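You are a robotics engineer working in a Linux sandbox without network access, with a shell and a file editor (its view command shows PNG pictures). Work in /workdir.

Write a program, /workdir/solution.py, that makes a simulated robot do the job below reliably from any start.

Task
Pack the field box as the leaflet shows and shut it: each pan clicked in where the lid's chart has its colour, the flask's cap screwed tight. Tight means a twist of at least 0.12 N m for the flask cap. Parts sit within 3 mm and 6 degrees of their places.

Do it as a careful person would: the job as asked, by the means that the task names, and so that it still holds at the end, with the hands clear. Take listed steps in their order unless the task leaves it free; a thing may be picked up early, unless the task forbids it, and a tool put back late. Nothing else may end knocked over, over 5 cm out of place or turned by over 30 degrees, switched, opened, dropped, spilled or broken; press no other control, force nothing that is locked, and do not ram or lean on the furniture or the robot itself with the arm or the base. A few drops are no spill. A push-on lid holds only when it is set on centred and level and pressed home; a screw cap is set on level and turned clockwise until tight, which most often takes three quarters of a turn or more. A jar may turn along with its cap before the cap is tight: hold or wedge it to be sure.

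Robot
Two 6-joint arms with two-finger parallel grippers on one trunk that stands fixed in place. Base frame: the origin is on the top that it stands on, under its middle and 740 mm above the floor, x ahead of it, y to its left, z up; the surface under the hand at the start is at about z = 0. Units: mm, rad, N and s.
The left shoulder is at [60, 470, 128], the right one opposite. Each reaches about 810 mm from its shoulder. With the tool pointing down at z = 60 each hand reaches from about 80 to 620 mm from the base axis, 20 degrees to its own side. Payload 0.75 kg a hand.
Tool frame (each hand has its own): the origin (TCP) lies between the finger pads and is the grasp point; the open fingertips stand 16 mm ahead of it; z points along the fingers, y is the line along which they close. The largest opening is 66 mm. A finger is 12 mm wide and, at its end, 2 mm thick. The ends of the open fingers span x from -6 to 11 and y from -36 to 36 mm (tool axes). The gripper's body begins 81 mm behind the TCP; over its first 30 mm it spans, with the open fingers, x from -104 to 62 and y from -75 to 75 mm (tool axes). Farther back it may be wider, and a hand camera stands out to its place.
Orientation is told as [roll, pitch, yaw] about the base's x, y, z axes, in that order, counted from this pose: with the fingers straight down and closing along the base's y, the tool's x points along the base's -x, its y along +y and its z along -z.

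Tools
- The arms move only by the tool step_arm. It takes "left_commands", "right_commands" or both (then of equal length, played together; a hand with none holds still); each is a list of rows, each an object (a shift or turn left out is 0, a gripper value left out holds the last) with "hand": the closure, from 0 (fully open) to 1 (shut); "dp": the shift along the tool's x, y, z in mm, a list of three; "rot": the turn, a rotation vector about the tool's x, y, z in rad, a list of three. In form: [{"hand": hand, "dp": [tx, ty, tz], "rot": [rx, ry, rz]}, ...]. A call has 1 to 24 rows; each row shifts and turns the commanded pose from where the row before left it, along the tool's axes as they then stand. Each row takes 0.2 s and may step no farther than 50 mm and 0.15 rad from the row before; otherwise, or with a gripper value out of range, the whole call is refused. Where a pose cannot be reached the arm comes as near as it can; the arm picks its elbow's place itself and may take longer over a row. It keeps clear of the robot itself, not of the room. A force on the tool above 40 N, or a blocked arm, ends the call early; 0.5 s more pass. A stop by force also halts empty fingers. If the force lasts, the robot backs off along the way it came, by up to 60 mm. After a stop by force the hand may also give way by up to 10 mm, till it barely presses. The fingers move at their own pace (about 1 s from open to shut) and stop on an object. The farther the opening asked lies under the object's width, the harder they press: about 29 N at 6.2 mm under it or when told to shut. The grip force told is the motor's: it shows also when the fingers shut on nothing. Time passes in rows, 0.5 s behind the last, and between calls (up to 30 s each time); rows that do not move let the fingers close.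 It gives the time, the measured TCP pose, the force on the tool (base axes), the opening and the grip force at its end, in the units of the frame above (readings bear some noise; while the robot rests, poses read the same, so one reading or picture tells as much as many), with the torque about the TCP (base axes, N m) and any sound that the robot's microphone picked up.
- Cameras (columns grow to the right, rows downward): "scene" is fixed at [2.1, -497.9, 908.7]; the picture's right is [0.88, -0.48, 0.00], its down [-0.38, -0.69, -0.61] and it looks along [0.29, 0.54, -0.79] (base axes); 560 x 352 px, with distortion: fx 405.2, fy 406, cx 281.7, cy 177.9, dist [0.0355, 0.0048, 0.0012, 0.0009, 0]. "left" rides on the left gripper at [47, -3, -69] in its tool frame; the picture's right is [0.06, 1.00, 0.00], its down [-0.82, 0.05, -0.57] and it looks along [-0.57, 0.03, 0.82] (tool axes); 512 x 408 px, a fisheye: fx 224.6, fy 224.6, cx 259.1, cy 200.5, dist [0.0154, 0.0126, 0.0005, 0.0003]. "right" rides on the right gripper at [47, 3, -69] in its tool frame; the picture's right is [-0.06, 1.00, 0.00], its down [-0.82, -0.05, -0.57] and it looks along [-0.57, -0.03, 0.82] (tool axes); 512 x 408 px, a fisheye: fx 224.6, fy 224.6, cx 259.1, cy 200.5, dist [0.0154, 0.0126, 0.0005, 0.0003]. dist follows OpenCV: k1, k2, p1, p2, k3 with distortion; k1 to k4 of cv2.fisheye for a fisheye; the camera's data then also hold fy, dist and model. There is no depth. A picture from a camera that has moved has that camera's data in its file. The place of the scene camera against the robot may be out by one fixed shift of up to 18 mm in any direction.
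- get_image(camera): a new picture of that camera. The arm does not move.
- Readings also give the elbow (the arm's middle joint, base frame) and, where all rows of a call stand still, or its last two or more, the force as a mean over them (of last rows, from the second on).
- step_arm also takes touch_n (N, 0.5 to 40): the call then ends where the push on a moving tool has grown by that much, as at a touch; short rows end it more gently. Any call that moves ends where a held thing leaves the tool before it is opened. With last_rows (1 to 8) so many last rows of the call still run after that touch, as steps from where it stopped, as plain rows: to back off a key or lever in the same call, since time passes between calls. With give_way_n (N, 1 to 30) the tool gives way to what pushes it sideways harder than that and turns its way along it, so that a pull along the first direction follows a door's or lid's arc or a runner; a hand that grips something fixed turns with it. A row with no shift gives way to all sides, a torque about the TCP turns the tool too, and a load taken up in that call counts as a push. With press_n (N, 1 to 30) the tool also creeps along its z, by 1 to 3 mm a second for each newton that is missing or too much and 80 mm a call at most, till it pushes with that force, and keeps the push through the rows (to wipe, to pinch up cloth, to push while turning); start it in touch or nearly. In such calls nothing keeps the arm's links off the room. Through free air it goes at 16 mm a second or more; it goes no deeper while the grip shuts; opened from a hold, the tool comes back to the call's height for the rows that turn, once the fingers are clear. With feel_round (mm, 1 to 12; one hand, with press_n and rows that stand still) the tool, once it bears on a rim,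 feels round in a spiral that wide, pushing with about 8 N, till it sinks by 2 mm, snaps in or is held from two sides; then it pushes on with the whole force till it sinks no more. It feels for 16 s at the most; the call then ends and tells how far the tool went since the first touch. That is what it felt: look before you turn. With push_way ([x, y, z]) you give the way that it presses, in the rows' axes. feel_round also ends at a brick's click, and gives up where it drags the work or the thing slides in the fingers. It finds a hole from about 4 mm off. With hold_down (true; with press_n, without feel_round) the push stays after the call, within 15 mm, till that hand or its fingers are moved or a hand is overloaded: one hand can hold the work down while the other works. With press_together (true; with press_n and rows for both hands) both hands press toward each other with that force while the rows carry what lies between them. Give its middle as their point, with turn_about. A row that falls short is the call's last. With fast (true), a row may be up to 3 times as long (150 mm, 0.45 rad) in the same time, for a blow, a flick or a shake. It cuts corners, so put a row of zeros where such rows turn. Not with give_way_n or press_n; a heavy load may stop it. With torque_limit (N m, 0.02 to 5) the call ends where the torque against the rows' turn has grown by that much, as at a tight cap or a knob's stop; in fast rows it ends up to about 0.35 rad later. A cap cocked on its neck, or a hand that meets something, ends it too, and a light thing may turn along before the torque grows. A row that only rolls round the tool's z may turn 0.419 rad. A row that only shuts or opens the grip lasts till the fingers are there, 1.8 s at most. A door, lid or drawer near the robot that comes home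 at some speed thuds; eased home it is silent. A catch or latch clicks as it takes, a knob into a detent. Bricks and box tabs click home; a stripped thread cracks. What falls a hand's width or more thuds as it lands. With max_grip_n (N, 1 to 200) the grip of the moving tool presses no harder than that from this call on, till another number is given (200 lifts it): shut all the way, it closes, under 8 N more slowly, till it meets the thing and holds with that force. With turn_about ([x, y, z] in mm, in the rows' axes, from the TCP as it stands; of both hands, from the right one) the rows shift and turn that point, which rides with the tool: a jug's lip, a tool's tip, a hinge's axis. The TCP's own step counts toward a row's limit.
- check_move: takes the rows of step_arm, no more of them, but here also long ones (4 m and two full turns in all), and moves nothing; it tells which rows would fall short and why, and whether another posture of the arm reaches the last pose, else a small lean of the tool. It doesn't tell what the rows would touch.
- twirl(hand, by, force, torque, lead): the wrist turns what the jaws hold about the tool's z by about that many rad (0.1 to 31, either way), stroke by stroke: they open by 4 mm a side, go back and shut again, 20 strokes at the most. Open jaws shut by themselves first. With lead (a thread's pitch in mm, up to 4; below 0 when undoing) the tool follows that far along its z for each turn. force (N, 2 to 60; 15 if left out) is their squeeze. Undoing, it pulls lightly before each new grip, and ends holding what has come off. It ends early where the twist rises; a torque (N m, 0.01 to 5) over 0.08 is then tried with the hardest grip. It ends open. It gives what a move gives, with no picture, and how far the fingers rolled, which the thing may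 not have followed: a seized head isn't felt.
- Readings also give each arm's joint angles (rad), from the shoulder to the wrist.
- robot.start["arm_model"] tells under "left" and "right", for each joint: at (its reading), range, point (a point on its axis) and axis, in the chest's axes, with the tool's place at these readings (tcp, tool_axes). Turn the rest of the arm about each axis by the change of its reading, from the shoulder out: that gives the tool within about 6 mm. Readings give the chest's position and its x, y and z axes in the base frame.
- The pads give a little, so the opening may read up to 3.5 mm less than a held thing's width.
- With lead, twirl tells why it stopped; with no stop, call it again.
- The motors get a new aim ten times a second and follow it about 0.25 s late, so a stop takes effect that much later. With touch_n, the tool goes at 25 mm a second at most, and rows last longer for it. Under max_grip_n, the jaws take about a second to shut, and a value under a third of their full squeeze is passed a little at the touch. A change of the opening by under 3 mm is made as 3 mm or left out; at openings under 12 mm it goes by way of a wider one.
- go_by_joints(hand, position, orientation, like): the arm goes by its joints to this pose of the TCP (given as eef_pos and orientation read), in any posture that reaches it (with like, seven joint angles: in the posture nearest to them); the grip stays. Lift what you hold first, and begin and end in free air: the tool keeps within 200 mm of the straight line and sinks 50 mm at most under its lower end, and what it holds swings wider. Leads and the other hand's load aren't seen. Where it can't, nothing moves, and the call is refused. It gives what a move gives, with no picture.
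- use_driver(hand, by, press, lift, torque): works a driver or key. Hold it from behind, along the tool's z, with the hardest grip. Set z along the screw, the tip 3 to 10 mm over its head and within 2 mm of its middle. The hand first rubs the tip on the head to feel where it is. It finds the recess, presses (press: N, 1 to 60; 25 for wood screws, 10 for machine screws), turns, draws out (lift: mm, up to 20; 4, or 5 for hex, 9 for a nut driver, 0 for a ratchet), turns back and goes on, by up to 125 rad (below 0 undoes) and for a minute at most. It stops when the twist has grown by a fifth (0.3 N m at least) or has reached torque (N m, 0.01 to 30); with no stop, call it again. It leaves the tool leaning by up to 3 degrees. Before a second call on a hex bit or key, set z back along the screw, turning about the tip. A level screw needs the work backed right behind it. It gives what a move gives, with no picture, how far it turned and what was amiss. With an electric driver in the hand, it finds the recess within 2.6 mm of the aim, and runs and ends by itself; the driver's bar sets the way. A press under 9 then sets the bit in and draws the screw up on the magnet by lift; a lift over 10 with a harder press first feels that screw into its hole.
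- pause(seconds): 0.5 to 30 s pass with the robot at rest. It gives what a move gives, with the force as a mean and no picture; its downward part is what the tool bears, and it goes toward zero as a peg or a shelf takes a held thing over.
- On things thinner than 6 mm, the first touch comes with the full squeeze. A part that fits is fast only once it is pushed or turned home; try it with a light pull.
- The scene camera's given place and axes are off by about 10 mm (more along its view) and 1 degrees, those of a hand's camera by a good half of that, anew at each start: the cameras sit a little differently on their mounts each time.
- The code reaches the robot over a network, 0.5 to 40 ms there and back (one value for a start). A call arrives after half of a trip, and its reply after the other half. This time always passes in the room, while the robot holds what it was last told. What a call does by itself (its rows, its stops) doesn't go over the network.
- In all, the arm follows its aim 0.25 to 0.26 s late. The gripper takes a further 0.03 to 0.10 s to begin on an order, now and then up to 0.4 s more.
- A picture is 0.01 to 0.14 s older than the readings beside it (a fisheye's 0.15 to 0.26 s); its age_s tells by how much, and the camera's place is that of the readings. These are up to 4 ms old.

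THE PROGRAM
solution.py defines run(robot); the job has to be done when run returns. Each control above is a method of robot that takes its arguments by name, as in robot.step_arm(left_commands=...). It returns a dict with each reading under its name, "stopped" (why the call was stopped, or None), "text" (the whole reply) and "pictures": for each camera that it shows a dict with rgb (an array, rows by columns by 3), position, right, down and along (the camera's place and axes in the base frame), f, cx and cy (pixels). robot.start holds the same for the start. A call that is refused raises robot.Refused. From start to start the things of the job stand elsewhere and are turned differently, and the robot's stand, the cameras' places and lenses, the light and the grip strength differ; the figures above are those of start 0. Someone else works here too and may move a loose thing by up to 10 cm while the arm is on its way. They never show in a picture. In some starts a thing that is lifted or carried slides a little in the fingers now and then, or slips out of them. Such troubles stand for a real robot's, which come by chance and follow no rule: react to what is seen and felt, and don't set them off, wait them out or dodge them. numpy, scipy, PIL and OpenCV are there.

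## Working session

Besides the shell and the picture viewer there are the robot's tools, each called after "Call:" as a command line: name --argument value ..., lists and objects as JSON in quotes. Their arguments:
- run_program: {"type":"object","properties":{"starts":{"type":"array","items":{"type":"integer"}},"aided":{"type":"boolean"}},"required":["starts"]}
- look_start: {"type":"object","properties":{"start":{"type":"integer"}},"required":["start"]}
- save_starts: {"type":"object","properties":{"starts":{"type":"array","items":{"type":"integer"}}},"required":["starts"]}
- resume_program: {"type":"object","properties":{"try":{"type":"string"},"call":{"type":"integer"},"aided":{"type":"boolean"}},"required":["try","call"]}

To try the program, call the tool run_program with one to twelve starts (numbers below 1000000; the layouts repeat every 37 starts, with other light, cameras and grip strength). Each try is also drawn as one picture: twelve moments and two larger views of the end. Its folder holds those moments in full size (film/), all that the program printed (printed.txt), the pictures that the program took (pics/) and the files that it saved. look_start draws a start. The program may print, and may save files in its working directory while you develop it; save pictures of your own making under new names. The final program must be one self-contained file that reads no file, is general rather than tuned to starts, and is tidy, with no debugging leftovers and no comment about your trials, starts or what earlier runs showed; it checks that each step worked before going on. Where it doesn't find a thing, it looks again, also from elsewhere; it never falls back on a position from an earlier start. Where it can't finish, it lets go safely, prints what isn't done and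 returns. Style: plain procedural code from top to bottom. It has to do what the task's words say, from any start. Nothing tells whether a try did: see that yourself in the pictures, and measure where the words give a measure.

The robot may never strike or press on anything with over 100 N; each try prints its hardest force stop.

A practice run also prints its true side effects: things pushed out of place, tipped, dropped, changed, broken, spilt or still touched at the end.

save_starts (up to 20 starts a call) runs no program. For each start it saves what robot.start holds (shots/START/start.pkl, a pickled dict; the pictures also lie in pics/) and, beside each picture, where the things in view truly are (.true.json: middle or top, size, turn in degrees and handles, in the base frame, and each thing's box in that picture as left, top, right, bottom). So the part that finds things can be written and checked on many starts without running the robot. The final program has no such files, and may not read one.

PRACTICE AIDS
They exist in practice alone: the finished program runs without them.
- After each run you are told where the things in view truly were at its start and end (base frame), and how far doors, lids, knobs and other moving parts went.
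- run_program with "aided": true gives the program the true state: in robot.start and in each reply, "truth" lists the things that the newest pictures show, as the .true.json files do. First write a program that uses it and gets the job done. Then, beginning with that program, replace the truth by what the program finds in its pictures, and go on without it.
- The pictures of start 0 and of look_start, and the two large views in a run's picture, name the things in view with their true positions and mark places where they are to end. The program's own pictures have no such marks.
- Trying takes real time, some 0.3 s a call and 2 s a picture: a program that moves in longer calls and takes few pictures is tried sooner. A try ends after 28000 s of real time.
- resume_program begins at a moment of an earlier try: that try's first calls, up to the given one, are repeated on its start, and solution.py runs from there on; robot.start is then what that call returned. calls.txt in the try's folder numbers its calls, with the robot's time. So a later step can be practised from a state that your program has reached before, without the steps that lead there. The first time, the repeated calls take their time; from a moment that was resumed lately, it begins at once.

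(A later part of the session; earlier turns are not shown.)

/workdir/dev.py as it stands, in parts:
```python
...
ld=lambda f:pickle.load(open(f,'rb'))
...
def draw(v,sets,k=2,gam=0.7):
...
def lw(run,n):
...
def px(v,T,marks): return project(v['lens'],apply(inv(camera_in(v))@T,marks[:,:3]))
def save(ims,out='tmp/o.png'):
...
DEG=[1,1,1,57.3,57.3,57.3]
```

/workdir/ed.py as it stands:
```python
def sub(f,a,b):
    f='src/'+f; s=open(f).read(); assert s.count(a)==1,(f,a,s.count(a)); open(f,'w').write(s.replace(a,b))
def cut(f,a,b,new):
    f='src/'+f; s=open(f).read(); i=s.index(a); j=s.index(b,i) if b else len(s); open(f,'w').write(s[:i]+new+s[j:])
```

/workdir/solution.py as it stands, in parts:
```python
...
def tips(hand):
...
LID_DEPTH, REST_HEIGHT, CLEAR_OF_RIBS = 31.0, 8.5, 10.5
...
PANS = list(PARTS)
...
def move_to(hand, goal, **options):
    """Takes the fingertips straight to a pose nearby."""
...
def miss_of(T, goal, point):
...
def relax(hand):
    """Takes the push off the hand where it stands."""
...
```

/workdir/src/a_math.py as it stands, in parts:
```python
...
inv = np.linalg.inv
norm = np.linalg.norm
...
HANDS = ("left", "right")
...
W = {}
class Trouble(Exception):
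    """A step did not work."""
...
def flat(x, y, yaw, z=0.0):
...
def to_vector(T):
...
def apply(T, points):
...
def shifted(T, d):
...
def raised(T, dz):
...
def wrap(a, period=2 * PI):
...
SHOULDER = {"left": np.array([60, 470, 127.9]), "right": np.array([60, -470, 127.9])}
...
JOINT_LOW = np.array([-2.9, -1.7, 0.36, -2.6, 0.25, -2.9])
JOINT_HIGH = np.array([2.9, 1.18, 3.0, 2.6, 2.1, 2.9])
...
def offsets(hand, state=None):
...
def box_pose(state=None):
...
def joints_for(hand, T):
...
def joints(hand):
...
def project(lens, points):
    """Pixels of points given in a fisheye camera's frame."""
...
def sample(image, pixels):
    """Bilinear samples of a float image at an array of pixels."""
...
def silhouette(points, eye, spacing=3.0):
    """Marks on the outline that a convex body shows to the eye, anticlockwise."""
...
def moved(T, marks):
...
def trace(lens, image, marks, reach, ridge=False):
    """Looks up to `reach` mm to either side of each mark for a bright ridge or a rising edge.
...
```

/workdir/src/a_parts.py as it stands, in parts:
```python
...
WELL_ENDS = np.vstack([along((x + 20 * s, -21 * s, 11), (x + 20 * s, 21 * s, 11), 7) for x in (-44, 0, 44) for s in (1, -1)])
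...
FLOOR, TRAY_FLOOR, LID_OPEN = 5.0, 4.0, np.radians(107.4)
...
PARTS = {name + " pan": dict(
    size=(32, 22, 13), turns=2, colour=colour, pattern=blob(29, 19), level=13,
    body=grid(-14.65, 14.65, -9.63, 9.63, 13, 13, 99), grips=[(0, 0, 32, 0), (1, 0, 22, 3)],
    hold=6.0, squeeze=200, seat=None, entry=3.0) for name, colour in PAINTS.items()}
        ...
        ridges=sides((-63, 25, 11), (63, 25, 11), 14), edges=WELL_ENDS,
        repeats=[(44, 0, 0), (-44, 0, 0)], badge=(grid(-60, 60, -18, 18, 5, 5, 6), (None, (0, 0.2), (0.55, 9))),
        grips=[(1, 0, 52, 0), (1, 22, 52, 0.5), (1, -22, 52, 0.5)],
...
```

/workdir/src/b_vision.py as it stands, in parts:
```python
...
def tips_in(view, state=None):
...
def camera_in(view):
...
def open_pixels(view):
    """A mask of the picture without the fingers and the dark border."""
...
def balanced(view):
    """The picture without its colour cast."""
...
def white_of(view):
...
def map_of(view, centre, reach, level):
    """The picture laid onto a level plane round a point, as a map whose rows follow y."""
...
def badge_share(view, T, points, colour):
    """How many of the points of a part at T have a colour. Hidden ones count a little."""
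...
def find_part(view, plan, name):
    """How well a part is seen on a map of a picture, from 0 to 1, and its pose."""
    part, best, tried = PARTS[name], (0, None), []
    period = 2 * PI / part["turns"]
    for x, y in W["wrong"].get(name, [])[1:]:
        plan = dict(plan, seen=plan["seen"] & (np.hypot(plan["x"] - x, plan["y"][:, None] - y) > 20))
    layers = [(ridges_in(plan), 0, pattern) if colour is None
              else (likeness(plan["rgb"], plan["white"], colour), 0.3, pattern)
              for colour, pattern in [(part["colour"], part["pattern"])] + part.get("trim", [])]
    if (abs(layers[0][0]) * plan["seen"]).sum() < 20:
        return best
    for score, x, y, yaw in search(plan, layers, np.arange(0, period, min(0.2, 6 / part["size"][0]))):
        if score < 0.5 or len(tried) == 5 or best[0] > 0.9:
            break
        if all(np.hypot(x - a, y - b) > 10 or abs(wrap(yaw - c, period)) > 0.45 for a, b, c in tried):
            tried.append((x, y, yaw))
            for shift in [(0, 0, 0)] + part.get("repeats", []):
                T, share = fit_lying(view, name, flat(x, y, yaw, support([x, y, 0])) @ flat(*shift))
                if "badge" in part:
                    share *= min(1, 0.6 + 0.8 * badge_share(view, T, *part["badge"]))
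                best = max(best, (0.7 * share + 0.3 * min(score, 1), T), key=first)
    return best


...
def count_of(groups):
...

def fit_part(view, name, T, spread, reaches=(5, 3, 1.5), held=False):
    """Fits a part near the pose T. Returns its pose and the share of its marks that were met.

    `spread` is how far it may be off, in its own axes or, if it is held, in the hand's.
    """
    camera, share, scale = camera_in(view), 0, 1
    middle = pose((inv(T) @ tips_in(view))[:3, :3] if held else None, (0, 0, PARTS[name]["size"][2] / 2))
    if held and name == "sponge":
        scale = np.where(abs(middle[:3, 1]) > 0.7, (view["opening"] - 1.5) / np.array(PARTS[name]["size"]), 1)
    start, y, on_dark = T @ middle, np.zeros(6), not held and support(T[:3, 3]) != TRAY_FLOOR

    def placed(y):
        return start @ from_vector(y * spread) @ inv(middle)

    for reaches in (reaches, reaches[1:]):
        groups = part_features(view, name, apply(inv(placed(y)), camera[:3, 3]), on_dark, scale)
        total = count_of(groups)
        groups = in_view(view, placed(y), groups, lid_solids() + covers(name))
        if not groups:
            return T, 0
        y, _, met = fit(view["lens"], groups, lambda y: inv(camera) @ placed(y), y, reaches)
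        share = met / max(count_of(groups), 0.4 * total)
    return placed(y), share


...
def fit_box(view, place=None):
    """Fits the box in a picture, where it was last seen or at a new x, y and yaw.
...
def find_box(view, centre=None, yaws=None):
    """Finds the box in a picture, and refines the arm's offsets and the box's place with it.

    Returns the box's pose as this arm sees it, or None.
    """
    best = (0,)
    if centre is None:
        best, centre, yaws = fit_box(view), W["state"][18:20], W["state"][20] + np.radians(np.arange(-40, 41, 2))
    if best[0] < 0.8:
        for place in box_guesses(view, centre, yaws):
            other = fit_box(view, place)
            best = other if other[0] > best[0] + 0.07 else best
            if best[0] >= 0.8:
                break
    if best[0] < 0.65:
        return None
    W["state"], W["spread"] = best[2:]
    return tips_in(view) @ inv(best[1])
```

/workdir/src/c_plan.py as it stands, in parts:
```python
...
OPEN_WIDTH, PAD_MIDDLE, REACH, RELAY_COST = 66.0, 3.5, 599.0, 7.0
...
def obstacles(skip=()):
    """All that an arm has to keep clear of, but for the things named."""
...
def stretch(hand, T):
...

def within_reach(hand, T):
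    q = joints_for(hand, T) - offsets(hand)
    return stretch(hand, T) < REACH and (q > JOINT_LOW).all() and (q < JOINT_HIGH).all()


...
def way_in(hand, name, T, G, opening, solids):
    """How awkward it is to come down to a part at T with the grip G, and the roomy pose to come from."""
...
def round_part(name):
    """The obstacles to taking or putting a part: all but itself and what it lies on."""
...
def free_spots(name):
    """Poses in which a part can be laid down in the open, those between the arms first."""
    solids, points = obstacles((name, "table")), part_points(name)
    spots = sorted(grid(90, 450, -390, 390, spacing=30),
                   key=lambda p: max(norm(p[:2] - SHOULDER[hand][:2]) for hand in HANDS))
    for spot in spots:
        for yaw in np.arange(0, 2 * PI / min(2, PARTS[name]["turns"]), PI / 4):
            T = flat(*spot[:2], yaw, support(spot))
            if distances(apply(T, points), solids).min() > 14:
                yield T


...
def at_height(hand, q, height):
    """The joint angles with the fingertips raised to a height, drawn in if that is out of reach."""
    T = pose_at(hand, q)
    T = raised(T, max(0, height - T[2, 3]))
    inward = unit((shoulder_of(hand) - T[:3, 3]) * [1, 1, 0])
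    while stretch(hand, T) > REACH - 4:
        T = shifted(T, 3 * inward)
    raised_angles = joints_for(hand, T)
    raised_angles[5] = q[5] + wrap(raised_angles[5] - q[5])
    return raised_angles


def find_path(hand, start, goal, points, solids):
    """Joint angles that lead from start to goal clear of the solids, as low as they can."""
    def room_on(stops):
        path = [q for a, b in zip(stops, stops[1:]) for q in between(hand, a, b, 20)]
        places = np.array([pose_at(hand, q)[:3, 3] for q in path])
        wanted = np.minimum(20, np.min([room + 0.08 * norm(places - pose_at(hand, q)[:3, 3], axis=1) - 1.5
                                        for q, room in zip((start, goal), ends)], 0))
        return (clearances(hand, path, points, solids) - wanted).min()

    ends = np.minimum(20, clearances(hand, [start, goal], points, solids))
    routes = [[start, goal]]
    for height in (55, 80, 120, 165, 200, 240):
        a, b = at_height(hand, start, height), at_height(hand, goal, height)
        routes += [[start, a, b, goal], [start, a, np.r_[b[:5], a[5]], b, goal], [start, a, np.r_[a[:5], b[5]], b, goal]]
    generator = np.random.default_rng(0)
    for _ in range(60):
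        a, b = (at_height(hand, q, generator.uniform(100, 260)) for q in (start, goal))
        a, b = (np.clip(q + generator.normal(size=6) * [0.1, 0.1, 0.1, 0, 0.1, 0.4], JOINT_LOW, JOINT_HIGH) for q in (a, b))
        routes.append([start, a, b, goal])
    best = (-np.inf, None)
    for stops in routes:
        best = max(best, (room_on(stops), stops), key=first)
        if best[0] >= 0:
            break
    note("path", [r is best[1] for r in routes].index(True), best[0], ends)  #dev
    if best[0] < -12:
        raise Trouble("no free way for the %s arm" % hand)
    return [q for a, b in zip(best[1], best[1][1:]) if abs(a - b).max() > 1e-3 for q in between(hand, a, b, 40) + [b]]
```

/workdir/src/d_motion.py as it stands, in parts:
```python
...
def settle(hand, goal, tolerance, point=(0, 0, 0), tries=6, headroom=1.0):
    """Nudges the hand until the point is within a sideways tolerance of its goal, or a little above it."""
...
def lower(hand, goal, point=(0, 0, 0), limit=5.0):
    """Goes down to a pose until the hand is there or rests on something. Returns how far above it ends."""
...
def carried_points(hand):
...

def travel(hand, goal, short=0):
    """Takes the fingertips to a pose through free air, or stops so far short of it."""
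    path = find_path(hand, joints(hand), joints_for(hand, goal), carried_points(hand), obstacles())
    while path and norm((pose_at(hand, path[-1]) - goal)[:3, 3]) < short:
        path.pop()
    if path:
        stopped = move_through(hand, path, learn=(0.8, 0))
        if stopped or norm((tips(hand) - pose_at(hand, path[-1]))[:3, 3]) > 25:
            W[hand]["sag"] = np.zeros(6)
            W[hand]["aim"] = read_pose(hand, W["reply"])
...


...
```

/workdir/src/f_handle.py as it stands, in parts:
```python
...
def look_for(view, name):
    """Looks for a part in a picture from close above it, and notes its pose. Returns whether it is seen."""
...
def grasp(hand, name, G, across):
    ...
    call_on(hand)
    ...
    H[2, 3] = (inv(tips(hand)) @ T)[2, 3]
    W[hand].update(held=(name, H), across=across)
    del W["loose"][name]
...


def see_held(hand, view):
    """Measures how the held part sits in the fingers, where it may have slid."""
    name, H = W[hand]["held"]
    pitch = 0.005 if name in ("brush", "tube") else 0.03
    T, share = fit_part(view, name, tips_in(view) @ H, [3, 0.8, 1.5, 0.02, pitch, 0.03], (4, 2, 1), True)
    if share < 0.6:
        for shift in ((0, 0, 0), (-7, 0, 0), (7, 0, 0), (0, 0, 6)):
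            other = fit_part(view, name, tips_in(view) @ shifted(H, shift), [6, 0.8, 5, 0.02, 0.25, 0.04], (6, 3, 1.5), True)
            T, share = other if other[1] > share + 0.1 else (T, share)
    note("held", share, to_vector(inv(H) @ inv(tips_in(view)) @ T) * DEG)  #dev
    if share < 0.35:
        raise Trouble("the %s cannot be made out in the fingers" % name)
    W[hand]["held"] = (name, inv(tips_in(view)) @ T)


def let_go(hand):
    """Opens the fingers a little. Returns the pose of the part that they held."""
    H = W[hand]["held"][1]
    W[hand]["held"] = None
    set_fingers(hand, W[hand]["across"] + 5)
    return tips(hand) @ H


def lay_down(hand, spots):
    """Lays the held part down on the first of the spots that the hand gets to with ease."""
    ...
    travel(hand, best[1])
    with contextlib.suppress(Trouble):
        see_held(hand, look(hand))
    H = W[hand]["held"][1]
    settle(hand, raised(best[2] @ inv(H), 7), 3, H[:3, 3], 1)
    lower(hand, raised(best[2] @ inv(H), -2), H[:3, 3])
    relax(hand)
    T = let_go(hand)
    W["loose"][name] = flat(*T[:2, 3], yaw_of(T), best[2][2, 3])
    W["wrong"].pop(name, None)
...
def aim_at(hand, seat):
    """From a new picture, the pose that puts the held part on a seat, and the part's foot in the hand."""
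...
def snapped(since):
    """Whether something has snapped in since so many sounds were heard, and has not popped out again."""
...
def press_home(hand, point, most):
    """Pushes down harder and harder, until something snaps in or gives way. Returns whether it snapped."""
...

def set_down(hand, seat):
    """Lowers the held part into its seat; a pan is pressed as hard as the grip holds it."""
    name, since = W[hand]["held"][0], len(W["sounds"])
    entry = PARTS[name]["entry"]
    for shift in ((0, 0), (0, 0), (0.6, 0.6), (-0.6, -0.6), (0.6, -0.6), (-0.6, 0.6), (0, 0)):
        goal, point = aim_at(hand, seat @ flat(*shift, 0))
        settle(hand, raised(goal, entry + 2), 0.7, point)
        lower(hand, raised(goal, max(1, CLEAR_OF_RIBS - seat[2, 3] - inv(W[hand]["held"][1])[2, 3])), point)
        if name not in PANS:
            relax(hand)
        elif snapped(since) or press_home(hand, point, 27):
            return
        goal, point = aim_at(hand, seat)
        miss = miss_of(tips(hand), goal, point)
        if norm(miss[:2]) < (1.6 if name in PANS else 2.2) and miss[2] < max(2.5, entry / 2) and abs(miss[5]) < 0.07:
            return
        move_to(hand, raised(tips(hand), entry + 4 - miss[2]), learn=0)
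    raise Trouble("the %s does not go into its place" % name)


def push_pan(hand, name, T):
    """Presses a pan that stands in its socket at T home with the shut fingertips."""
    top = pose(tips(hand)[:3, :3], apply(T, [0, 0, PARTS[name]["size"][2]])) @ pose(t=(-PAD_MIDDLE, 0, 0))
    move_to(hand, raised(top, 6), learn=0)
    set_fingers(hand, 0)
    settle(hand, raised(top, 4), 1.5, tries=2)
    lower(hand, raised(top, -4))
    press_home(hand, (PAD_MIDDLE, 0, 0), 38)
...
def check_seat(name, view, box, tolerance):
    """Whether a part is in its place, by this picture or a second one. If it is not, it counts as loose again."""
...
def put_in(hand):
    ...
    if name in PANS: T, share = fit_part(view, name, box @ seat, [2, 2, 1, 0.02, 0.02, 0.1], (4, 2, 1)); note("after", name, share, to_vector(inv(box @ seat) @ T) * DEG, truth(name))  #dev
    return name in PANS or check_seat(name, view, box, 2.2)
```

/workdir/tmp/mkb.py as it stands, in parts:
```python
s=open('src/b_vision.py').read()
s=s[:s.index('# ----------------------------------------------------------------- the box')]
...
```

```bash
cd /workdir && cat > tmp/b.py <<'E'
exec(open('dev.py').read())
note=lambda *a:None
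V=ld('tmp/views.pkl')
name='insert'
for key,v,S in V:
    W.clear(); W.update(S); W['reply']=v.get('r')
    if key[0]=='S' and key[2]>2: continue
    if W['lid'] is None: W['lid']=LID_OPEN; W['state']=W['state'].copy(); W['state'][18]=2000
    t=[x for x in v['truth'] or [] if name in x['name']]
    cam=camera_in(v)
    plan=map_of(v,cam[:3,3],220,16)
    q,T=find_part(v,plan,name)
    if q<0.57: continue
    ok=bool(t) and norm(T[:2,3]-t[0]['centre'][:2])<(25 if key[0]=='S' else 12)
    P=apply(T,PARTS[name]['badge'][0]); rgb=sample(balanced(v),project(v['lens'],apply(inv(cam),P)))
    m=moved(inv(cam)@T,WELL_ENDS); f,c=trace(v['lens'],v['grey'],m,1.5)
    print(key,ok,'%.2f'%q,'badge %.2f'%badge_share(v,T,*PARTS[name]['badge']),np.percentile(rgb.max(1)/white_of(v),[10,50,90]),np.percentile(c,[25,50,75]),apply(inv(box_pose()),T[:3,3])[:2].round(0))
E
python3 tmp/b.py
```

```text
('S', 0, 1) True 0.85 badge 1.00 [0.8  0.96 1.07] [0.   0.05 0.12] [-1694.  -216.]
('S', 0, 2) False 0.58 badge 0.28 [0.41 0.52 0.6 ] [0.   0.13 0.16] [-1653.   -50.]
('S', 1, 0) True 0.78 badge 1.00 [0.8  0.92 1.02] [0.   0.03 0.08] [-1762.  -257.]
('S', 1, 2) False 0.71 badge 0.18 [0.2  0.43 0.54] [0.   0.07 0.18] [-1815.   101.]
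('S', 4, 0) True 0.65 badge 1.00 [0.89 0.99 1.07] [0.   0.   0.07] [-1717.  -278.]
('S', 4, 1) True 1.00 badge 0.98 [0.78 0.96 1.07] [0.06 0.09 0.16] [-1721.  -280.]
('S', 9, 0) True 0.85 badge 1.00 [0.87 0.99 1.09] [0.   0.04 0.07] [-1738.  -270.]
('S', 9, 1) True 0.64 badge 0.91 [0.59 0.79 0.91] [0.05 0.08 0.11] [-1735.  -278.]
('S', 9, 2) False 0.67 badge 0.11 [0.34 0.43 0.55] [0.1  0.17 0.25] [-1870.    23.]
('S', 15, 0) True 0.66 badge 1.00 [0.9  0.99 1.08] [0.   0.   0.06] [-1665.  -285.]
('S', 15, 1) True 0.96 badge 1.00 [0.82 0.96 1.06] [0.03 0.07 0.11] [-1676.  -291.]
('S', 25, 0) False 0.70 badge 0.57 [0.16 0.56 1.06] [0.   0.   0.03] [-1665.  -181.]
('S', 25, 1) True 0.90 badge 1.00 [0.79 0.96 1.05] [0.03 0.06 0.14] [-1669.  -222.]
('S', 25, 2) True 0.71 badge 0.70 [0.74 1.06 1.15] [0.   0.   0.14] [-1669.  -227.]
(32, 1) False 0.59 badge 0.36 [0.3  0.53 0.63] [0.   0.04 0.08] [-66.  41.]
(32, 2) True 0.71 badge 0.84 [0.18 0.97 1.1 ] [0.   0.03 0.1 ] [288.  20.]
(32, 3) True 0.95 badge 1.00 [0.74 0.95 1.06] [0.04 0.12 0.2 ] [286.  20.]
(32, 5) False 0.60 badge 0.23 [0.21 0.45 0.59] [0.   0.15 0.24] [107.  38.]
(32, 6) False 0.73 badge 0.47 [0.25 0.54 0.65] [0.   0.16 0.2 ] [106.  42.]
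(32, 8) False 0.69 badge 0.70 [0.51 0.61 0.75] [0.   0.   0.03] [-83.  47.]
(32, 9) True 0.75 badge 1.00 [0.76 0.99 1.09] [0.   0.12 0.18] [290.  21.]
(33, 2) True 0.87 badge 1.00 [0.89 1.   1.09] [0.01 0.05 0.1 ] [ -81. -314.]
(33, 3) True 0.97 badge 1.00 [0.79 0.96 1.07] [0.05 0.08 0.13] [ -81. -315.]
(33, 4) False 0.70 badge 0.63 [0.32 0.6  0.71] [0.   0.13 0.21] [105.  42.]
(33, 5) False 0.62 badge 0.48 [0.33 0.65 0.86] [0.  0.  0.1] [-87.  87.]
(33, 6) False 0.66 badge 0.55 [0.28 0.55 0.7 ] [0.   0.18 0.2 ] [107.  41.]
(33, 7) False 0.67 badge 0.53 [0.3  0.56 0.65] [0.   0.17 0.23] [107.  40.]
(33, 8) False 0.78 badge 0.47 [0.16 0.49 0.63] [0.   0.13 0.17] [103.  -5.]
(34, 2) True 0.83 badge 1.00 [0.86 0.95 1.06] [0.   0.03 0.09] [-73. 262.]
(34, 3) True 0.98 badge 0.91 [0.68 0.83 0.93] [0.07 0.1  0.14] [-73. 262.]
(34, 6) False 0.70 badge 0.83 [0.51 0.62 0.83] [0.02 0.18 0.23] [102.  36.]
(34, 7) False 0.64 badge 0.13 [0.19 0.36 0.51] [0.   0.05 0.24] [106.  83.]
(34, 9) False 0.62 badge 0.19 [0.21 0.44 0.58] [0.   0.17 0.23] [106.  42.]
(35, 3) True 0.88 badge 1.00 [0.8  0.99 1.09] [0.01 0.09 0.14] [-49. 293.]
(35, 4) False 0.62 badge 0.30 [0.46 0.54 0.62] [0.   0.   0.18] [107.  -3.]
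(35, 6) False 0.59 badge 0.71 [0.17 0.6  0.69] [0.   0.   0.04] [-31.  26.]
(35, 13) False 0.61 badge 0.46 [0.2  0.56 0.61] [0.   0.   0.02] [-50. -56.]
(35, 16) True 0.73 badge 1.00 [0.85 1.04 1.14] [0.   0.07 0.11] [-49. 293.]
(35, 19) False 0.61 badge 0.47 [0.28 0.55 0.63] [0.   0.04 0.08] [-25.  44.]
(35, 20) False 0.57 badge 0.76 [0.38 0.74 0.85] [0.   0.02 0.12] [-30.  33.]
(35, 23) True 0.86 badge 0.87 [0.91 1.02 1.12] [0.01 0.03 0.05] [-50. 291.]
(35, 24) True 0.69 badge 1.00 [0.88 1.01 1.11] [0.   0.01 0.05] [-48. 293.]
(35, 25) True 0.93 badge 1.00 [0.8  0.94 1.07] [0.03 0.05 0.09] [-50. 292.]
(35, 26) True 0.86 badge 1.00 [0.78 0.95 1.07] [0.   0.07 0.1 ] [-48. 293.]
(35, 28) False 0.60 badge 0.59 [0.31 0.58 0.69] [0.01 0.13 0.21] [92. 42.]
(35, 30) False 0.62 badge 0.32 [0.24 0.5  0.63] [0.   0.17 0.23] [105.  40.]
```

```bash
cd /workdir && cat > tmp/e.py <<'E'
from ed import *
sub('a_parts.py','(None, (0, 0.2), (0.55, 9))','WHITE')
sub('b_vision.py','min(1, 0.6 + 0.8 * badge_share(view, T, *part["badge"]))','min(1, 0.45 + badge_share(view, T, *part["badge"]))')
# joint limits of via points
sub('c_plan.py','''    raised_angles[5] = q[5] + wrap(raised_angles[5] - q[5])
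    return raised_angles''','''    raised_angles[5] = q[5] + wrap(raised_angles[5] - q[5])
    return within_limits(hand, raised_angles)''')
sub('c_plan.py','''def within_reach(hand, T):
    q = joints_for(hand, T) - offsets(hand)
    return stretch(hand, T) < REACH and (q > JOINT_LOW).all() and (q < JOINT_HIGH).all()''','''def within_limits(hand, q):
    return np.clip(q, JOINT_LOW + offsets(hand), JOINT_HIGH + offsets(hand))


def within_reach(hand, T):
    q = joints_for(hand, T)
    return stretch(hand, T) < REACH and (q == within_limits(hand, q)).all()''')
sub('c_plan.py','(np.clip(q + generator.normal(size=6) * [0.1, 0.1, 0.1, 0, 0.1, 0.4], JOINT_LOW, JOINT_HIGH) for q in (a, b))','(within_limits(hand, q + generator.normal(size=6) * [0.1, 0.1, 0.1, 0, 0.1, 0.4]) for q in (a, b))')
sub('c_plan.py','''key=lambda p: max(norm(p[:2] - SHOULDER[hand][:2]) for hand in HANDS))''','''key=lambda p: max(norm(p[:2] - SHOULDER[hand][:2]) for hand in HANDS) + max(0, 160 - p[0]))''')
# in-hand estimate
cut('f_handle.py','def see_held','def let_go','''def see_held(hand, view):
    """Measures how the held part sits in the fingers, where it may have slid.

    Each fit starts from the first one in this hold, or from the first since it slid far.
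    """
    name, H = W[hand]["held"]
    anchor = H if W[hand]["anchor"] is None else W[hand]["anchor"]
    pitch = 0.005 if name in ("brush", "tube") else 0.03
    T, share = fit_part(view, name, tips_in(view) @ anchor, [3, 0.8, 1.5, 0.02, pitch, 0.03], (4, 2, 1), True, 0.1)
    if share < 0.6:
        for shift in ((0, 0, 0), (-7, 0, 0), (7, 0, 0), (0, 0, 6)):
            other = fit_part(view, name, tips_in(view) @ shifted(H, shift), [6, 0.8, 5, 0.02, 0.25, 0.04], (6, 3, 1.5), True)
            if other[1] > share + 0.1:
                (T, share), W[hand]["anchor"] = other, None
    note("held", share, to_vector(inv(H) @ inv(tips_in(view)) @ T) * DEG)  #dev
    if share < 0.35:
        raise Trouble("the %s cannot be made out in the fingers" % name)
    W[hand]["held"] = (name, inv(tips_in(view)) @ T)
    if W[hand]["anchor"] is None:
        W[hand]["anchor"] = W[hand]["held"][1]


''')
sub('f_handle.py','W[hand].update(held=(name, H), across=across)','W[hand].update(held=(name, H), anchor=None, across=across)')
sub('b_vision.py','reaches=(5, 3, 1.5), held=False):','reaches=(5, 3, 1.5), held=False, least=0.4):')
sub('b_vision.py','''or, if it is held, in the hand's.
''','''or, if it is held, in the hand's.
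    If fewer than the share `least` of its marks are in sight, those that lack count as missed.
''')
sub('b_vision.py','max(count_of(groups), 0.4 * total)','max(count_of(groups), least * total)')
# lay_down
cut('f_handle.py','def lay_down','''    with contextlib.suppress(Trouble):
        see_held''','''def go_to_spot(hand, spots):
    """Carries the held part to over the first of the spots that the hand gets to with ease, and returns that."""
    name, H = W[hand]["held"]
    solids, ways = round_part(name), []
    for spot in itertools.chain(spots, [None]):
        if spot is not None:
            ways.append((*way_in(hand, name, spot, inv(H), W[hand]["across"] + 9, solids), spot))
        ways.sort(key=first)
        while ways and ways[0][0] < (np.inf if spot is None else 1):
            _, gate, spot_found = ways.pop(0)
            if path_to(hand, gate) is not None:
                travel(hand, gate)
                return spot_found
    raise Trouble("there is no room to lay the %s down" % name)


def lay_down(hand, spots):
    """Lays the held part down on one of the spots."""
    name, spot = W[hand]["held"][0], go_to_spot(hand, spots)
''')
sub('f_handle.py','settle(hand, raised(best[2] @ inv(H), 7)','settle(hand, raised(spot @ inv(H), 7)')
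sub('f_handle.py','lower(hand, raised(best[2] @ inv(H), -2)','lower(hand, raised(spot @ inv(H), -2)')
sub('f_handle.py','best[2][2, 3])','spot[2, 3])')
sub('c_plan.py','''clear of the solids, as low as they can."""''','''clear of the solids, as low as they can, or None."""''')
sub('c_plan.py','''        raise Trouble("no free way for the %s arm" % hand)''','''        return None''')
sub('d_motion.py','''def travel(hand, goal, short=0):
    """Takes the fingertips to a pose through free air, or stops so far short of it."""
    path = find_path(hand, joints(hand), joints_for(hand, goal), carried_points(hand), obstacles())
''','''def path_to(hand, goal):
    return find_path(hand, joints(hand), joints_for(hand, goal), carried_points(hand), obstacles())


def travel(hand, goal, short=0):
    """Takes the fingertips to a pose through free air, or stops so far short of it."""
    path = path_to(hand, goal)
    if path is None:
        raise Trouble("there is no free way for the %s arm" % hand)
''')
E
python3 tmp/e.py
cat > tmp/a.py <<'E'
exec(open('dev.py').read())
truth=lambda n:None
v=lw(35,137); W['lid']=LID_OPEN
t=time.time(); print(look_for(v,'tube'),time.time()-t, apply(inv(box_pose()),W['loose']['tube'][:3,3]))
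A=None
for n in range(118,131):
    v=lw(35,n); h=v['hand']; W['lid']=LID_OPEN
    if n>118: W[h]['held']=('sponge',H)
    W[h]['anchor']=A
    see_held(h,v); H=W[h]['held'][1]; A=W[h]['anchor']
    s,tp,st,sp=fit_box(v)
    b=[x for x in v['truth'] if x['name']=='field box']; t=[x for x in v['truth'] if 'sponge' in x['name']]
    print(n,round(s,2),apply(tp@H,[0,0,11]),apply(inv(flat(*b[0]['centre'][:2],np.radians(b[0]['yaw']))),t[0]['centre']))
E
python3 tmp/a.py
```

```text
seen tube 0.8629420424616614 (array([-1.3 ,  2.27, -1.23]), np.float64(0.0)) None
True 0.5079052448272705 [57.87 24.22  3.77]
held 0.6666666666666666 [-0.07 -1.86  1.09  1.    0.21  0.03]
  box 161 176 [-0.02 -0.32  0.65  0.14  0.78  0.14] None
118 0.91 [ 99.93 -14.39  67.67] [ 99.41 -11.67  70.  ]
held 0.7241379310344828 [ 0.59  1.31  1.33 -0.1   0.02 -1.15]
  box 105 127 [ 0.53  0.03  0.75  0.12 -0.41 -0.22] None
119 0.83 [104.69 -10.37  25.88] [102.75  -8.7   27.  ]
held 0.75 [-0.42  0.25 -0.14 -0.06  0.12  1.23]
  box 80 93 [-0.01 -0.25  1.21  0.82  0.75  0.41] None
120 0.86 [102.85 -12.41  15.16] [102.31 -10.89  17.  ]
held 0.6842105263157895 [ 0.16  0.19  0.17  0.09  0.11 -0.55]
  box 79 91 [ 0.41 -0.15  0.81  0.43  0.39  0.27] None
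121 0.87 [102.71 -12.41  18.75] [102.31 -10.89  20.  ]
held 0.7241379310344828 [ 0.23 -0.23  0.03 -0.08 -0.11 -0.9 ]
  box 64 79 [ 0.58 -0.03  0.89 -0.15  0.04  0.  ] None
122 0.81 [103.68 -19.94  19.25] [103.15 -17.91  21.  ]
held 0.7333333333333333 [ 0.1  -0.11 -0.07  0.13  0.19  0.05]
  box 69 84 [ 0.65  0.02  0.87  0.17  0.38 -0.05] None
123 0.82 [103.69 -20.14  22.21] [102.19 -18.17  24.  ]
held 0.8666666666666667 [-0.81  0.65  0.65 -0.38 -0.3   1.79]
  box 59 82 [ 1.01 -0.36  0.78  0.62 -0.82 -0.99] None
124 0.72 [105.71 -14.56  17.15] [105.27 -14.24  18.  ]
held 0.6896551724137931 [ 0.46 -1.17 -1.01  0.07  0.04 -1.15]
  box 55 73 [ 0.29 -0.15  0.32 -0.07 -0.11  0.21] None
125 0.75 [106.38 -18.04  26.72] [105.79 -16.17  28.  ]
held 0.7333333333333333 [-0.01 -0.78  0.02  0.08  0.11  0.67]
  box 61 84 [ 0.9  -0.34  1.28  1.31 -0.26 -0.81] None
126 0.73 [104.28 -18.11  15.98] [103.6  -15.72  18.  ]
held 0.6 [ 0.25  0.44 -0.06  0.36  0.32 -0.8 ]
  box 69 86 [ 0.48  0.06  0.59 -0.01 -0.9  -0.65] None
127 0.8 [104.89 -19.44  23.37] [103.86 -16.69  26.  ]
held 0.6666666666666666 [-0.65 -0.04  0.82 -0.51  0.1   1.54]
  box 51 74 [ 0.7   0.07  0.88  0.24  0.02 -0.69] None
128 0.69 [105.15 -22.25  17.38] [104.63 -19.59  19.  ]
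held 0.7241379310344828 [ 0.48  0.31 -0.24  0.14  0.38 -1.01]
  box 58 76 [ 0.68 -0.05  1.   -0.08 -1.07 -0.91] None
129 0.76 [105.6  -23.77  24.89] [104.19 -21.78  27.  ]
held 0.7142857142857143 [-0.42 -0.89 -0.55  0.09  0.07  1.49]
  box 22 24 [ 0.59 -0.23  0.25  0.88 -0.13  0.11] None
130 0.73 [104.25 -21.44  17.51] [104.12 -17.65  20.  ]
```

```bash
cd /workdir && cat > tmp/a.py <<'E'
exec(open('dev.py').read())
note=lambda *a:None
src=open('src/b_vision.py').read()
ims=[]
for run in (32,33,34,35):
  first_=True
  for n in range(90,300):
    try: d=ld(glob.glob('runs/%03d_*'%run)[0]+f'/V_{n}.pkl')
    except Exception: break
    h=d['hand']; held=d['W'][h]['held']
    if not held or held[0]!='sponge': continue
    v=lw(run,n); W['lid']=LID_OPEN
    if tips_in(v)[2,3]>100 or (run==35 and n>120): continue
    if first_: H0=held[1]; first_=False
    s,tp,st,sp=fit_box(v)
    if tp is None or s<0.7: continue
    b=[x for x in v['truth'] if x['name']=='field box']; t=[x for x in v['truth'] if 'sponge' in x['name']]
    tr=apply(inv(flat(*b[0]['centre'][:2],np.radians(b[0]['yaw']))),t[0]['centre'])
    out=[apply(inv(tp),apply(tp@H0,[0,0,11]))-apply(inv(tp),tr)]
    for k in (0,1.5,3):
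        v2=dict(v,opening=v['opening']-k+1.5); v2['open']=open_pixels(v)
        T,sh=fit_part(v2,'sponge',tips_in(v)@H0,[3, 0.8, 1.5, 0.02, .03, 0.03], (4, 2, 1), True, 0.1)
        out.append(np.r_[apply(inv(tips_in(v))@T,[0,0,11])-apply(inv(tp),tr),sh])
    print(run,n,round(v['opening'],1),*[o.round(1) for o in out])
    if len(ims)<4 and tips_in(v)[2,3]>50:
        T,sh=fit_part(v,'sponge',tips_in(v)@H0,[3, 0.8, 1.5, 0.02, .03, 0.03], (4, 2, 1), True, 0.1)
        sc=np.where(abs((inv(T)@tips_in(v))[:3,1])>.7,(v['opening']-1.5)/np.array([36,28,22]),1)
        ims.append(draw(v,[px(v,T,silhouette(PARTS['sponge']['body']*sc,apply(inv(T),camera_in(v)[:3,3]),2))],k=5)[600:1300,1000:1600])
save(ims)
E
python3 tmp/a.py
```

```text
32 92 20.9 [-1.1 -1.2  2.7] [-0.3 -1.3  1.5  1. ] [-0.2 -1.1  1.4  0.7] [-0.6 -2.7  1.8  0.5]
32 93 20.9 [-1.2 -0.9  2.4] [-0.6 -1.1  1.3  1. ] [ 1.1 -1.  -0.7  0.8] [-0.4  0.2  1.2  0.5]
32 94 20.9 [-0.4  1.2  2.3] [0.1 1.1 1.3 1. ] [ 1.9  1.1 -0.8  0.8] [0.1 2.4 1.2 0.6]
33 246 21.8 [-1.1  1.2  0.5] [-0.4  1.3  0.3  1. ] [-0.4  1.8  0.3  0.8] [-0.5  2.6  0.3  0.6]
33 247 21.8 [0.  0.4 0. ] [ 0.8  0.5 -0.1  1. ] [ 0.7  0.7 -0.2  0.9] [ 0.6  1.8 -0.   0.6]
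33 248 21.8 [-0.4 -0.1  0.7] [0.4 0.1 0.4 1. ] [0.4 0.5 0.3 0.8] [0.3 1.2 0.4 0.6]
33 249 21.8 [-0.8  0.3  1. ] [-0.   0.5  0.7  1. ] [-0.1  0.6  0.6  0.9] [-0.3  1.7  0.8  0.6]
34 90 21.4 [0.9 0.4 0.4] [0.2 0.3 1.1 1. ] [1.1 0.4 0.2 0.9] [ 2.   0.6 -0.6  0.8]
34 91 21.4 [1.4 0.  0. ] [0.7 0.  0.5 1. ] [ 1.4  0.1 -0.2  0.9] [ 2.1  0.2 -0.8  0.8]
35 118 26.8 [0.5 0.6 3.4] [-1.8  0.2  3.1  0.9] [-1.8  0.5  3.1  0.7] [-1.9  1.8  3.4  0.6]
35 119 26.8 [0.4 1.4 3.7] [-1.3  1.2  2.   0.9] [-1.2  2.2  1.9  0.7] [-1.3  3.   2.   0.6]
35 120 26.8 [0.4 0.4 4.2] [-0.8  0.2  2.4  1. ] [-1.1  0.9  2.6  0.8] [-1.6  1.6  3.3  0.6]
```

View /workdir/tmp/o.png

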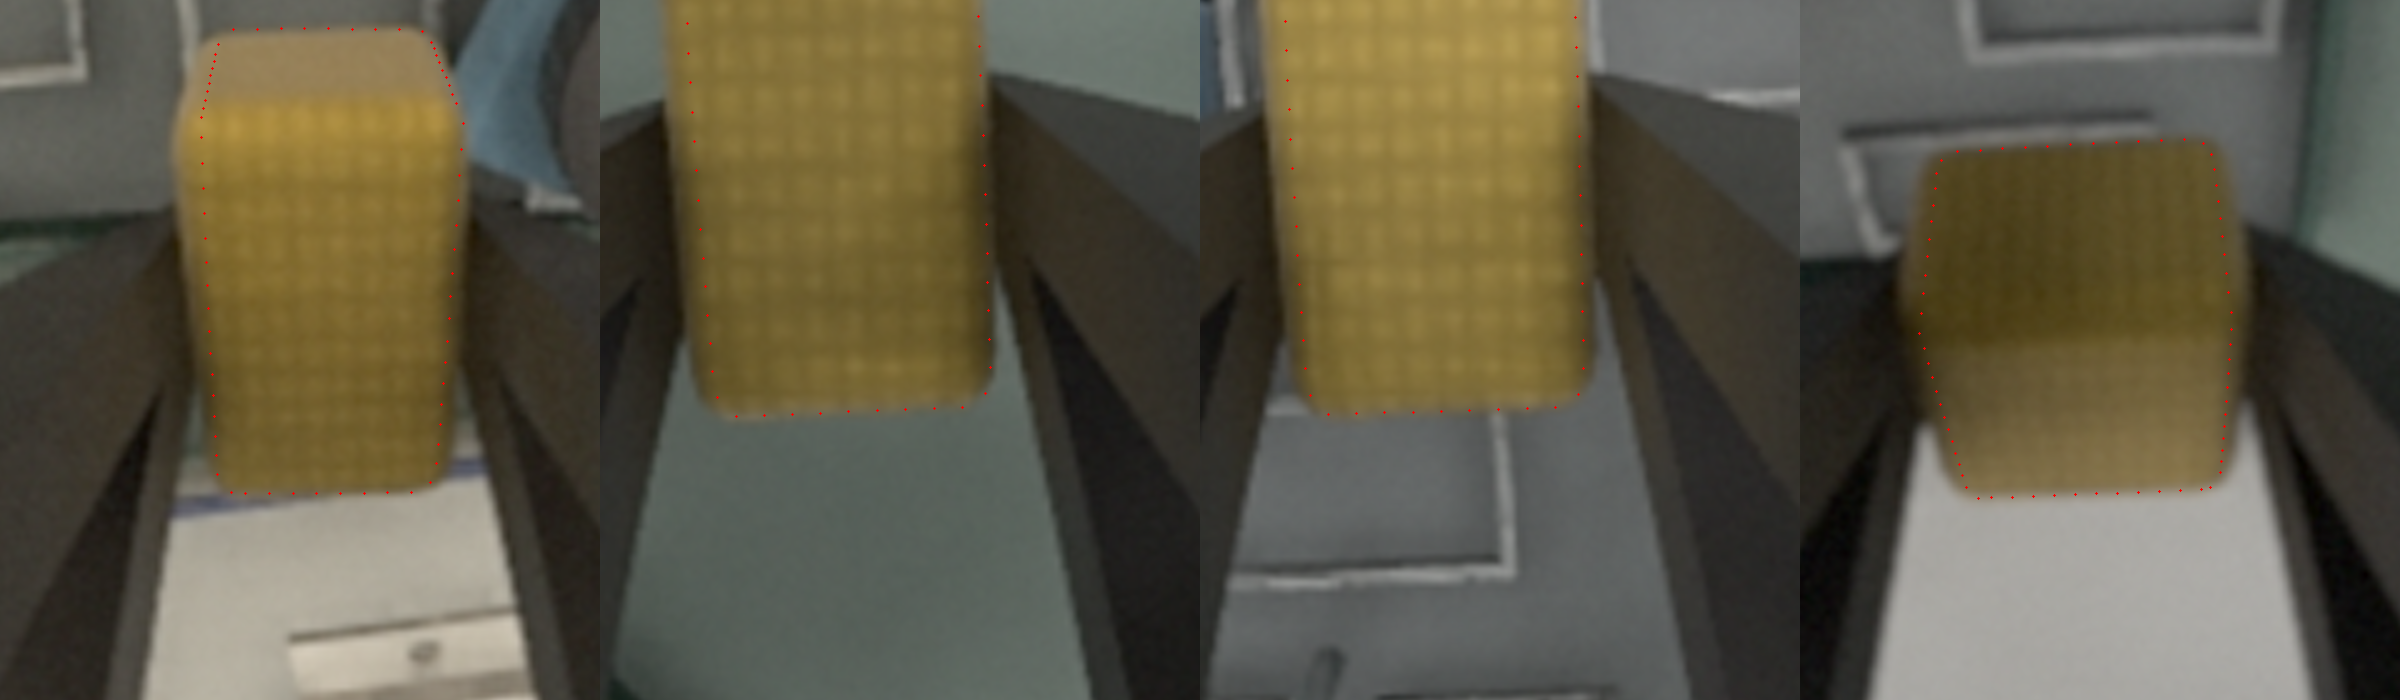

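```bash
cd /workdir && cat > tmp/e.py <<'E'
from ed import *
sub('b_vision.py','(view["opening"] - 1.5) / np.array','(view["opening"] + 0.3) / np.array')
cut('f_handle.py','def set_down','def push_pan','''def set_down(hand, seat):
    """Lowers the held part into its seat; a pan is pressed as hard as the grip holds it."""
    name, since = W[hand]["held"][0], len(W["sounds"])
    entry = PARTS[name]["entry"]
    for shift in ((0, 0), (0, 0), (0.8, 0.6), (-0.8, -0.6), (0.8, -0.6), (-0.8, 0.6), (0, 0)):
        goal, point = aim_at(hand, seat @ flat(*shift, 0))
        height = max(1, CLEAR_OF_RIBS - seat[2, 3] - inv(W[hand]["held"][1])[2, 3])
        settle(hand, raised(goal, entry + 2), 0.7, point)
        lower(hand, raised(goal, height), point)
        if name not in PANS:
            relax(hand)
        elif snapped(since) or press_home(hand, point, 27):
            return
        for tolerance in (1.2, 1.5, 2.2) if name in ("tube", "brush") else (1.6 if name in PANS else 2.2,):
            goal, point = aim_at(hand, seat)
            miss = miss_of(tips(hand), goal, point)
            if miss[2] > max(2.5, entry / 2):
                break
            if norm(miss[:2]) < tolerance and abs(miss[5]) < (0.02 * tolerance if name == "tube" else 0.07):
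                return
            if name in ("tube", "brush") and tolerance < 2:
                settle(hand, raised(goal, height + 0.5), 0.6, point, 3, 0)
        move_to(hand, raised(tips(hand), entry + 4 - miss[2]), learn=0)
    raise Trouble("the %s does not go into its place" % name)


''')
sub('f_handle.py','check_seat(name, view, box, 2.2)','check_seat(name, view, box, 2.5)')
E
python3 tmp/e.py; sh mk.sh; python3 -c "import ast;ast.parse(open('solution.py').read())"; cat plancheck.py
```

```text
exec(open('dev.py').read())
import json,glob
NAMES={'white gouache tube':'tube','water flask':'flask','pocket sponge':'sponge','pink eraser':'eraser','pocket brush':'brush','mixing insert':'insert'}
def setup(n):
    fresh(n); th={}
    for f in glob.glob(f'shots/{n}/pics/*.true.json'):
        for t in json.load(open(f))['things']: th[NAMES.get(t['name'],t['name'])]=t
    b=th.pop('field box'); W['state'][18:]=*b['centre'][:2],np.radians(b['yaw']); W['lid']=LID_OPEN
    for k,t in th.items():
        if k in PARTS: W['loose'][k]=flat(*t['centre'][:2],np.radians(t['yaw'])+(PI/2 if k in PANS or k=='tube' else 0),t['foot_top_z'][0])
    on=[T[:2,3] for k,T in W['loose'].items() if k in PANS+['tube','eraser'] and T[2,3]>2]
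    c=(np.min(on,0)+np.max(on,0))/2; c[0]=np.max(on,0)[0]-84
    W['trays']=[flat(*c,0)]
    r=[W['loose'][k][:2,3] for k in ('flask','sponge','insert','brush') if k in W['loose']]
    W['trays'].append(flat(*(np.mean(r,0)+[-8,0]),0))
    if 'sponge' in W['loose'] and 'flask' in W['loose']: W['loose']['cap']=flat(*(W['loose']['sponge']+W['loose']['flask'])[:2,3]/2,0,4)
    W['rests']=W['loose'].get('brush')
    W['seats'].update(zip(PANS,PAN_SOCKETS)); W['seats']['cap']=raised(W['seats']['flask'],CAP_ON)
LAST={}
def note(*a): LAST[a[0]]=a
if __name__=='__main__':
  for n in map(int,sys.argv[1:]):
    setup(n); out=[]; t0=time.time()
    for name in PANS+["flask","cap","sponge","tube","brush","eraser","insert"]:
        s=''
        if name in W['loose']:
          try:
            for i in range(3):
                h,index,G,across,spot=plan_move(name)
                s+='%s%.0f'%(h[0],LAST['plan'][2])
                if spot is None: break
                W['loose'][name]=spot; s+='>'
          except Trouble as e: s+='XX'
          del W['loose'][name]
        else: s='-'
        W['boxed'][name]=W['seats'][name]
        if name=='cap':
            try: h,lean,yaws=plan_strokes(); s+='[%s %.0f %d c%.0f]'%(h[0],np.degrees(lean),10*(len(yaws)-1),LAST['strokes'][1][0])
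            except Trouble: s+='[XX]'
        out.append(s if name in PANS else name[:2]+':'+s)
    try: h,t=plan_push(); out.append('lid %s u%d y%.0f l%.0f c%.0f'%(h[0],t[0],np.degrees(t[1]),np.degrees(t[2]),LAST['push'][1][0]))
    except Trouble: out.append('lid XX')
    print(n,'%4.0f'%np.degrees(W['state'][20]),' '.join(out),'%.0fs'%(time.time()-t0),flush=True)
```

Call:
run_program --starts '[28,11]' --aided true

```text
start 28: the program ran to its end; ended at 1062 s after 794 calls; force stops 0; side effects: none; picture: runs/036_start28/film.png
truly, at the start (base frame, mm): field box middle [216.0, 43.0, 16.0], turned -172.0 degrees; white gouache tube middle [384.0, 227.0, 12.0], turned -87.0 degrees; water flask middle [353.0, -139.0, 18.0], turned -90.0 degrees; pocket sponge middle [354.0, -289.0, 15.0], turned -85.0 degrees; pink eraser middle [384.0, 282.0, 12.0], turned 0.0 degrees; pocket brush middle [183.0, -215.0, 18.0], turned -90.0 degrees; mixing insert middle [259.0, -214.0, 10.0], turned -90.0 degrees; lemon pan middle [94.0, 297.0, 7.0], turned -49.0 degrees; tangerine pan middle [300.0, 282.0, 11.0], turned -86.0 degrees; vermilion pan middle [216.0, 338.0, 11.0], turned -91.0 degrees; opera pan middle [384.0, 338.0, 11.0], turned -96.0 degrees; mauve pan middle [300.0, 394.0, 11.0], turned -84.0 degrees; azure pan middle [300.0, 226.0, 11.0], turned -89.0 degrees; lagoon pan middle [216.0, 394.0, 11.0], turned -94.0 degrees; leaf green pan middle [300.0, 338.0, 11.0], turned -82.0 degrees; earth brown pan middle [384.0, 394.0, 11.0], turned -87.0 degrees
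truly, at the end (base frame, mm): field box middle [219.0, 52.0, 16.0], turned -170.0 degrees; white gouache tube middle [169.0, 13.0, 9.0], turned 9.0 degrees; water flask middle [124.0, -8.0, 19.0], turned 9.0 degrees; pocket sponge middle [115.0, 46.0, 16.0], turned 10.0 degrees; pink eraser middle [127.0, 89.0, 13.0], turned 10.0 degrees; pocket brush middle [254.0, 111.0, 15.0], turned -170.0 degrees; mixing insert middle [267.0, 45.0, 24.0], turned 10.0 degrees; vermilion pan middle [271.0, 20.0, 12.0], turned -170.0 degrees; opera pan middle [244.0, 16.0, 12.0], turned -170.0 degrees; mauve pan middle [218.0, 11.0, 12.0], turned -170.0 degrees; azure pan middle [316.0, 79.0, 12.0], turned -170.0 degrees; lagoon pan middle [289.0, 74.0, 12.0], turned -170.0 degrees; leaf green pan middle [262.0, 70.0, 12.0], turned -170.0 degrees; earth brown pan middle [236.0, 65.0, 12.0], turned -170.0 degrees; lamp black pan middle [209.0, 60.0, 12.0], turned 10.0 degrees; flask cap middle [124.0, -8.0, 29.0], turned -52.0 degrees
cap: the cap cannot be made out on the flask
tube: the tube slipped out of the fingers
The box is packed and shut.

start 11: the program ran to its end; ended at 1159 s after 789 calls; force stops 0; side effects: none; picture: runs/036_start11/film.png
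truly, at the start (base frame, mm): field box middle [253.0, 40.0, 16.0], turned 2.0 degrees; white gouache tube middle [366.0, 205.0, 12.0], turned -91.0 degrees; water flask middle [362.0, -197.0, 18.0], turned -92.0 degrees; pocket sponge middle [357.0, -347.0, 15.0], turned -87.0 degrees; pink eraser middle [370.0, 260.0, 12.0], turned -4.0 degrees; pocket brush middle [189.0, -267.0, 18.0], turned -92.0 degrees; mixing insert middle [264.0, -269.0, 10.0], turned -92.0 degrees; lemon pan middle [186.0, 255.0, 11.0], turned 91.0 degrees; tangerine pan middle [286.0, 265.0, 11.0], turned -90.0 degrees; vermilion pan middle [101.0, 260.0, 7.0], turned -148.0 degrees; opera pan middle [373.0, 316.0, 11.0], turned -100.0 degrees; mauve pan middle [293.0, 377.0, 11.0], turned -88.0 degrees; azure pan middle [283.0, 209.0, 11.0], turned -93.0 degrees; lagoon pan middle [209.0, 382.0, 11.0], turned -98.0 degrees; leaf green pan middle [289.0, 321.0, 11.0], turned -86.0 degrees; earth brown pan middle [377.0, 372.0, 11.0], turned -91.0 degrees
truly, at the end (base frame, mm): field box middle [252.0, 38.0, 16.0], turned 5.0 degrees; white gouache tube middle [366.0, 205.0, 12.0], turned -91.0 degrees; water flask middle [351.0, 90.0, 19.0], turned -86.0 degrees; pocket sponge middle [356.0, 36.0, 16.0], turned -176.0 degrees; pink eraser middle [341.0, -8.0, 13.0], turned 5.0 degrees; pocket brush middle [211.0, -19.0, 15.0], turned 5.0 degrees; mixing insert middle [205.0, 48.0, 24.0], turned 6.0 degrees; lemon pan middle [148.0, 68.0, 12.0], turned 5.0 degrees; tangerine pan middle [175.0, 71.0, 12.0], turned -176.0 degrees; vermilion pan middle [202.0, 73.0, 12.0], turned -174.0 degrees; opera pan middle [229.0, 76.0, 12.0], turned -174.0 degrees; mauve pan middle [256.0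, 78.0, 12.0], turned -174.0 degrees; azure pan middle [153.0, 18.0, 12.0], turned -175.0 degrees; lagoon pan middle [180.0, 21.0, 12.0], turned 6.0 degrees; leaf green pan middle [207.0, 24.0, 12.0], turned -175.0 degrees; earth brown pan middle [234.0, 26.0, 12.0], turned -174.0 degrees
vermilion pan: there is no free way for the left arm
lagoon pan: the lagoon pan did not click in
tube: the tube is not where it was
tube: no arm can take the tube to its place
tube: no arm can take the tube to its place
tube: no arm can take the tube to its place
tube: no arm can take the tube to its place
tube: no arm can take the tube to its place
tube: no arm can take the tube to its place
tube: no arm can take the tube to its place
tube: no arm can take the tube to its place
tube: no arm can take the tube to its place
Not done: packing the tube, shutting the lid
```

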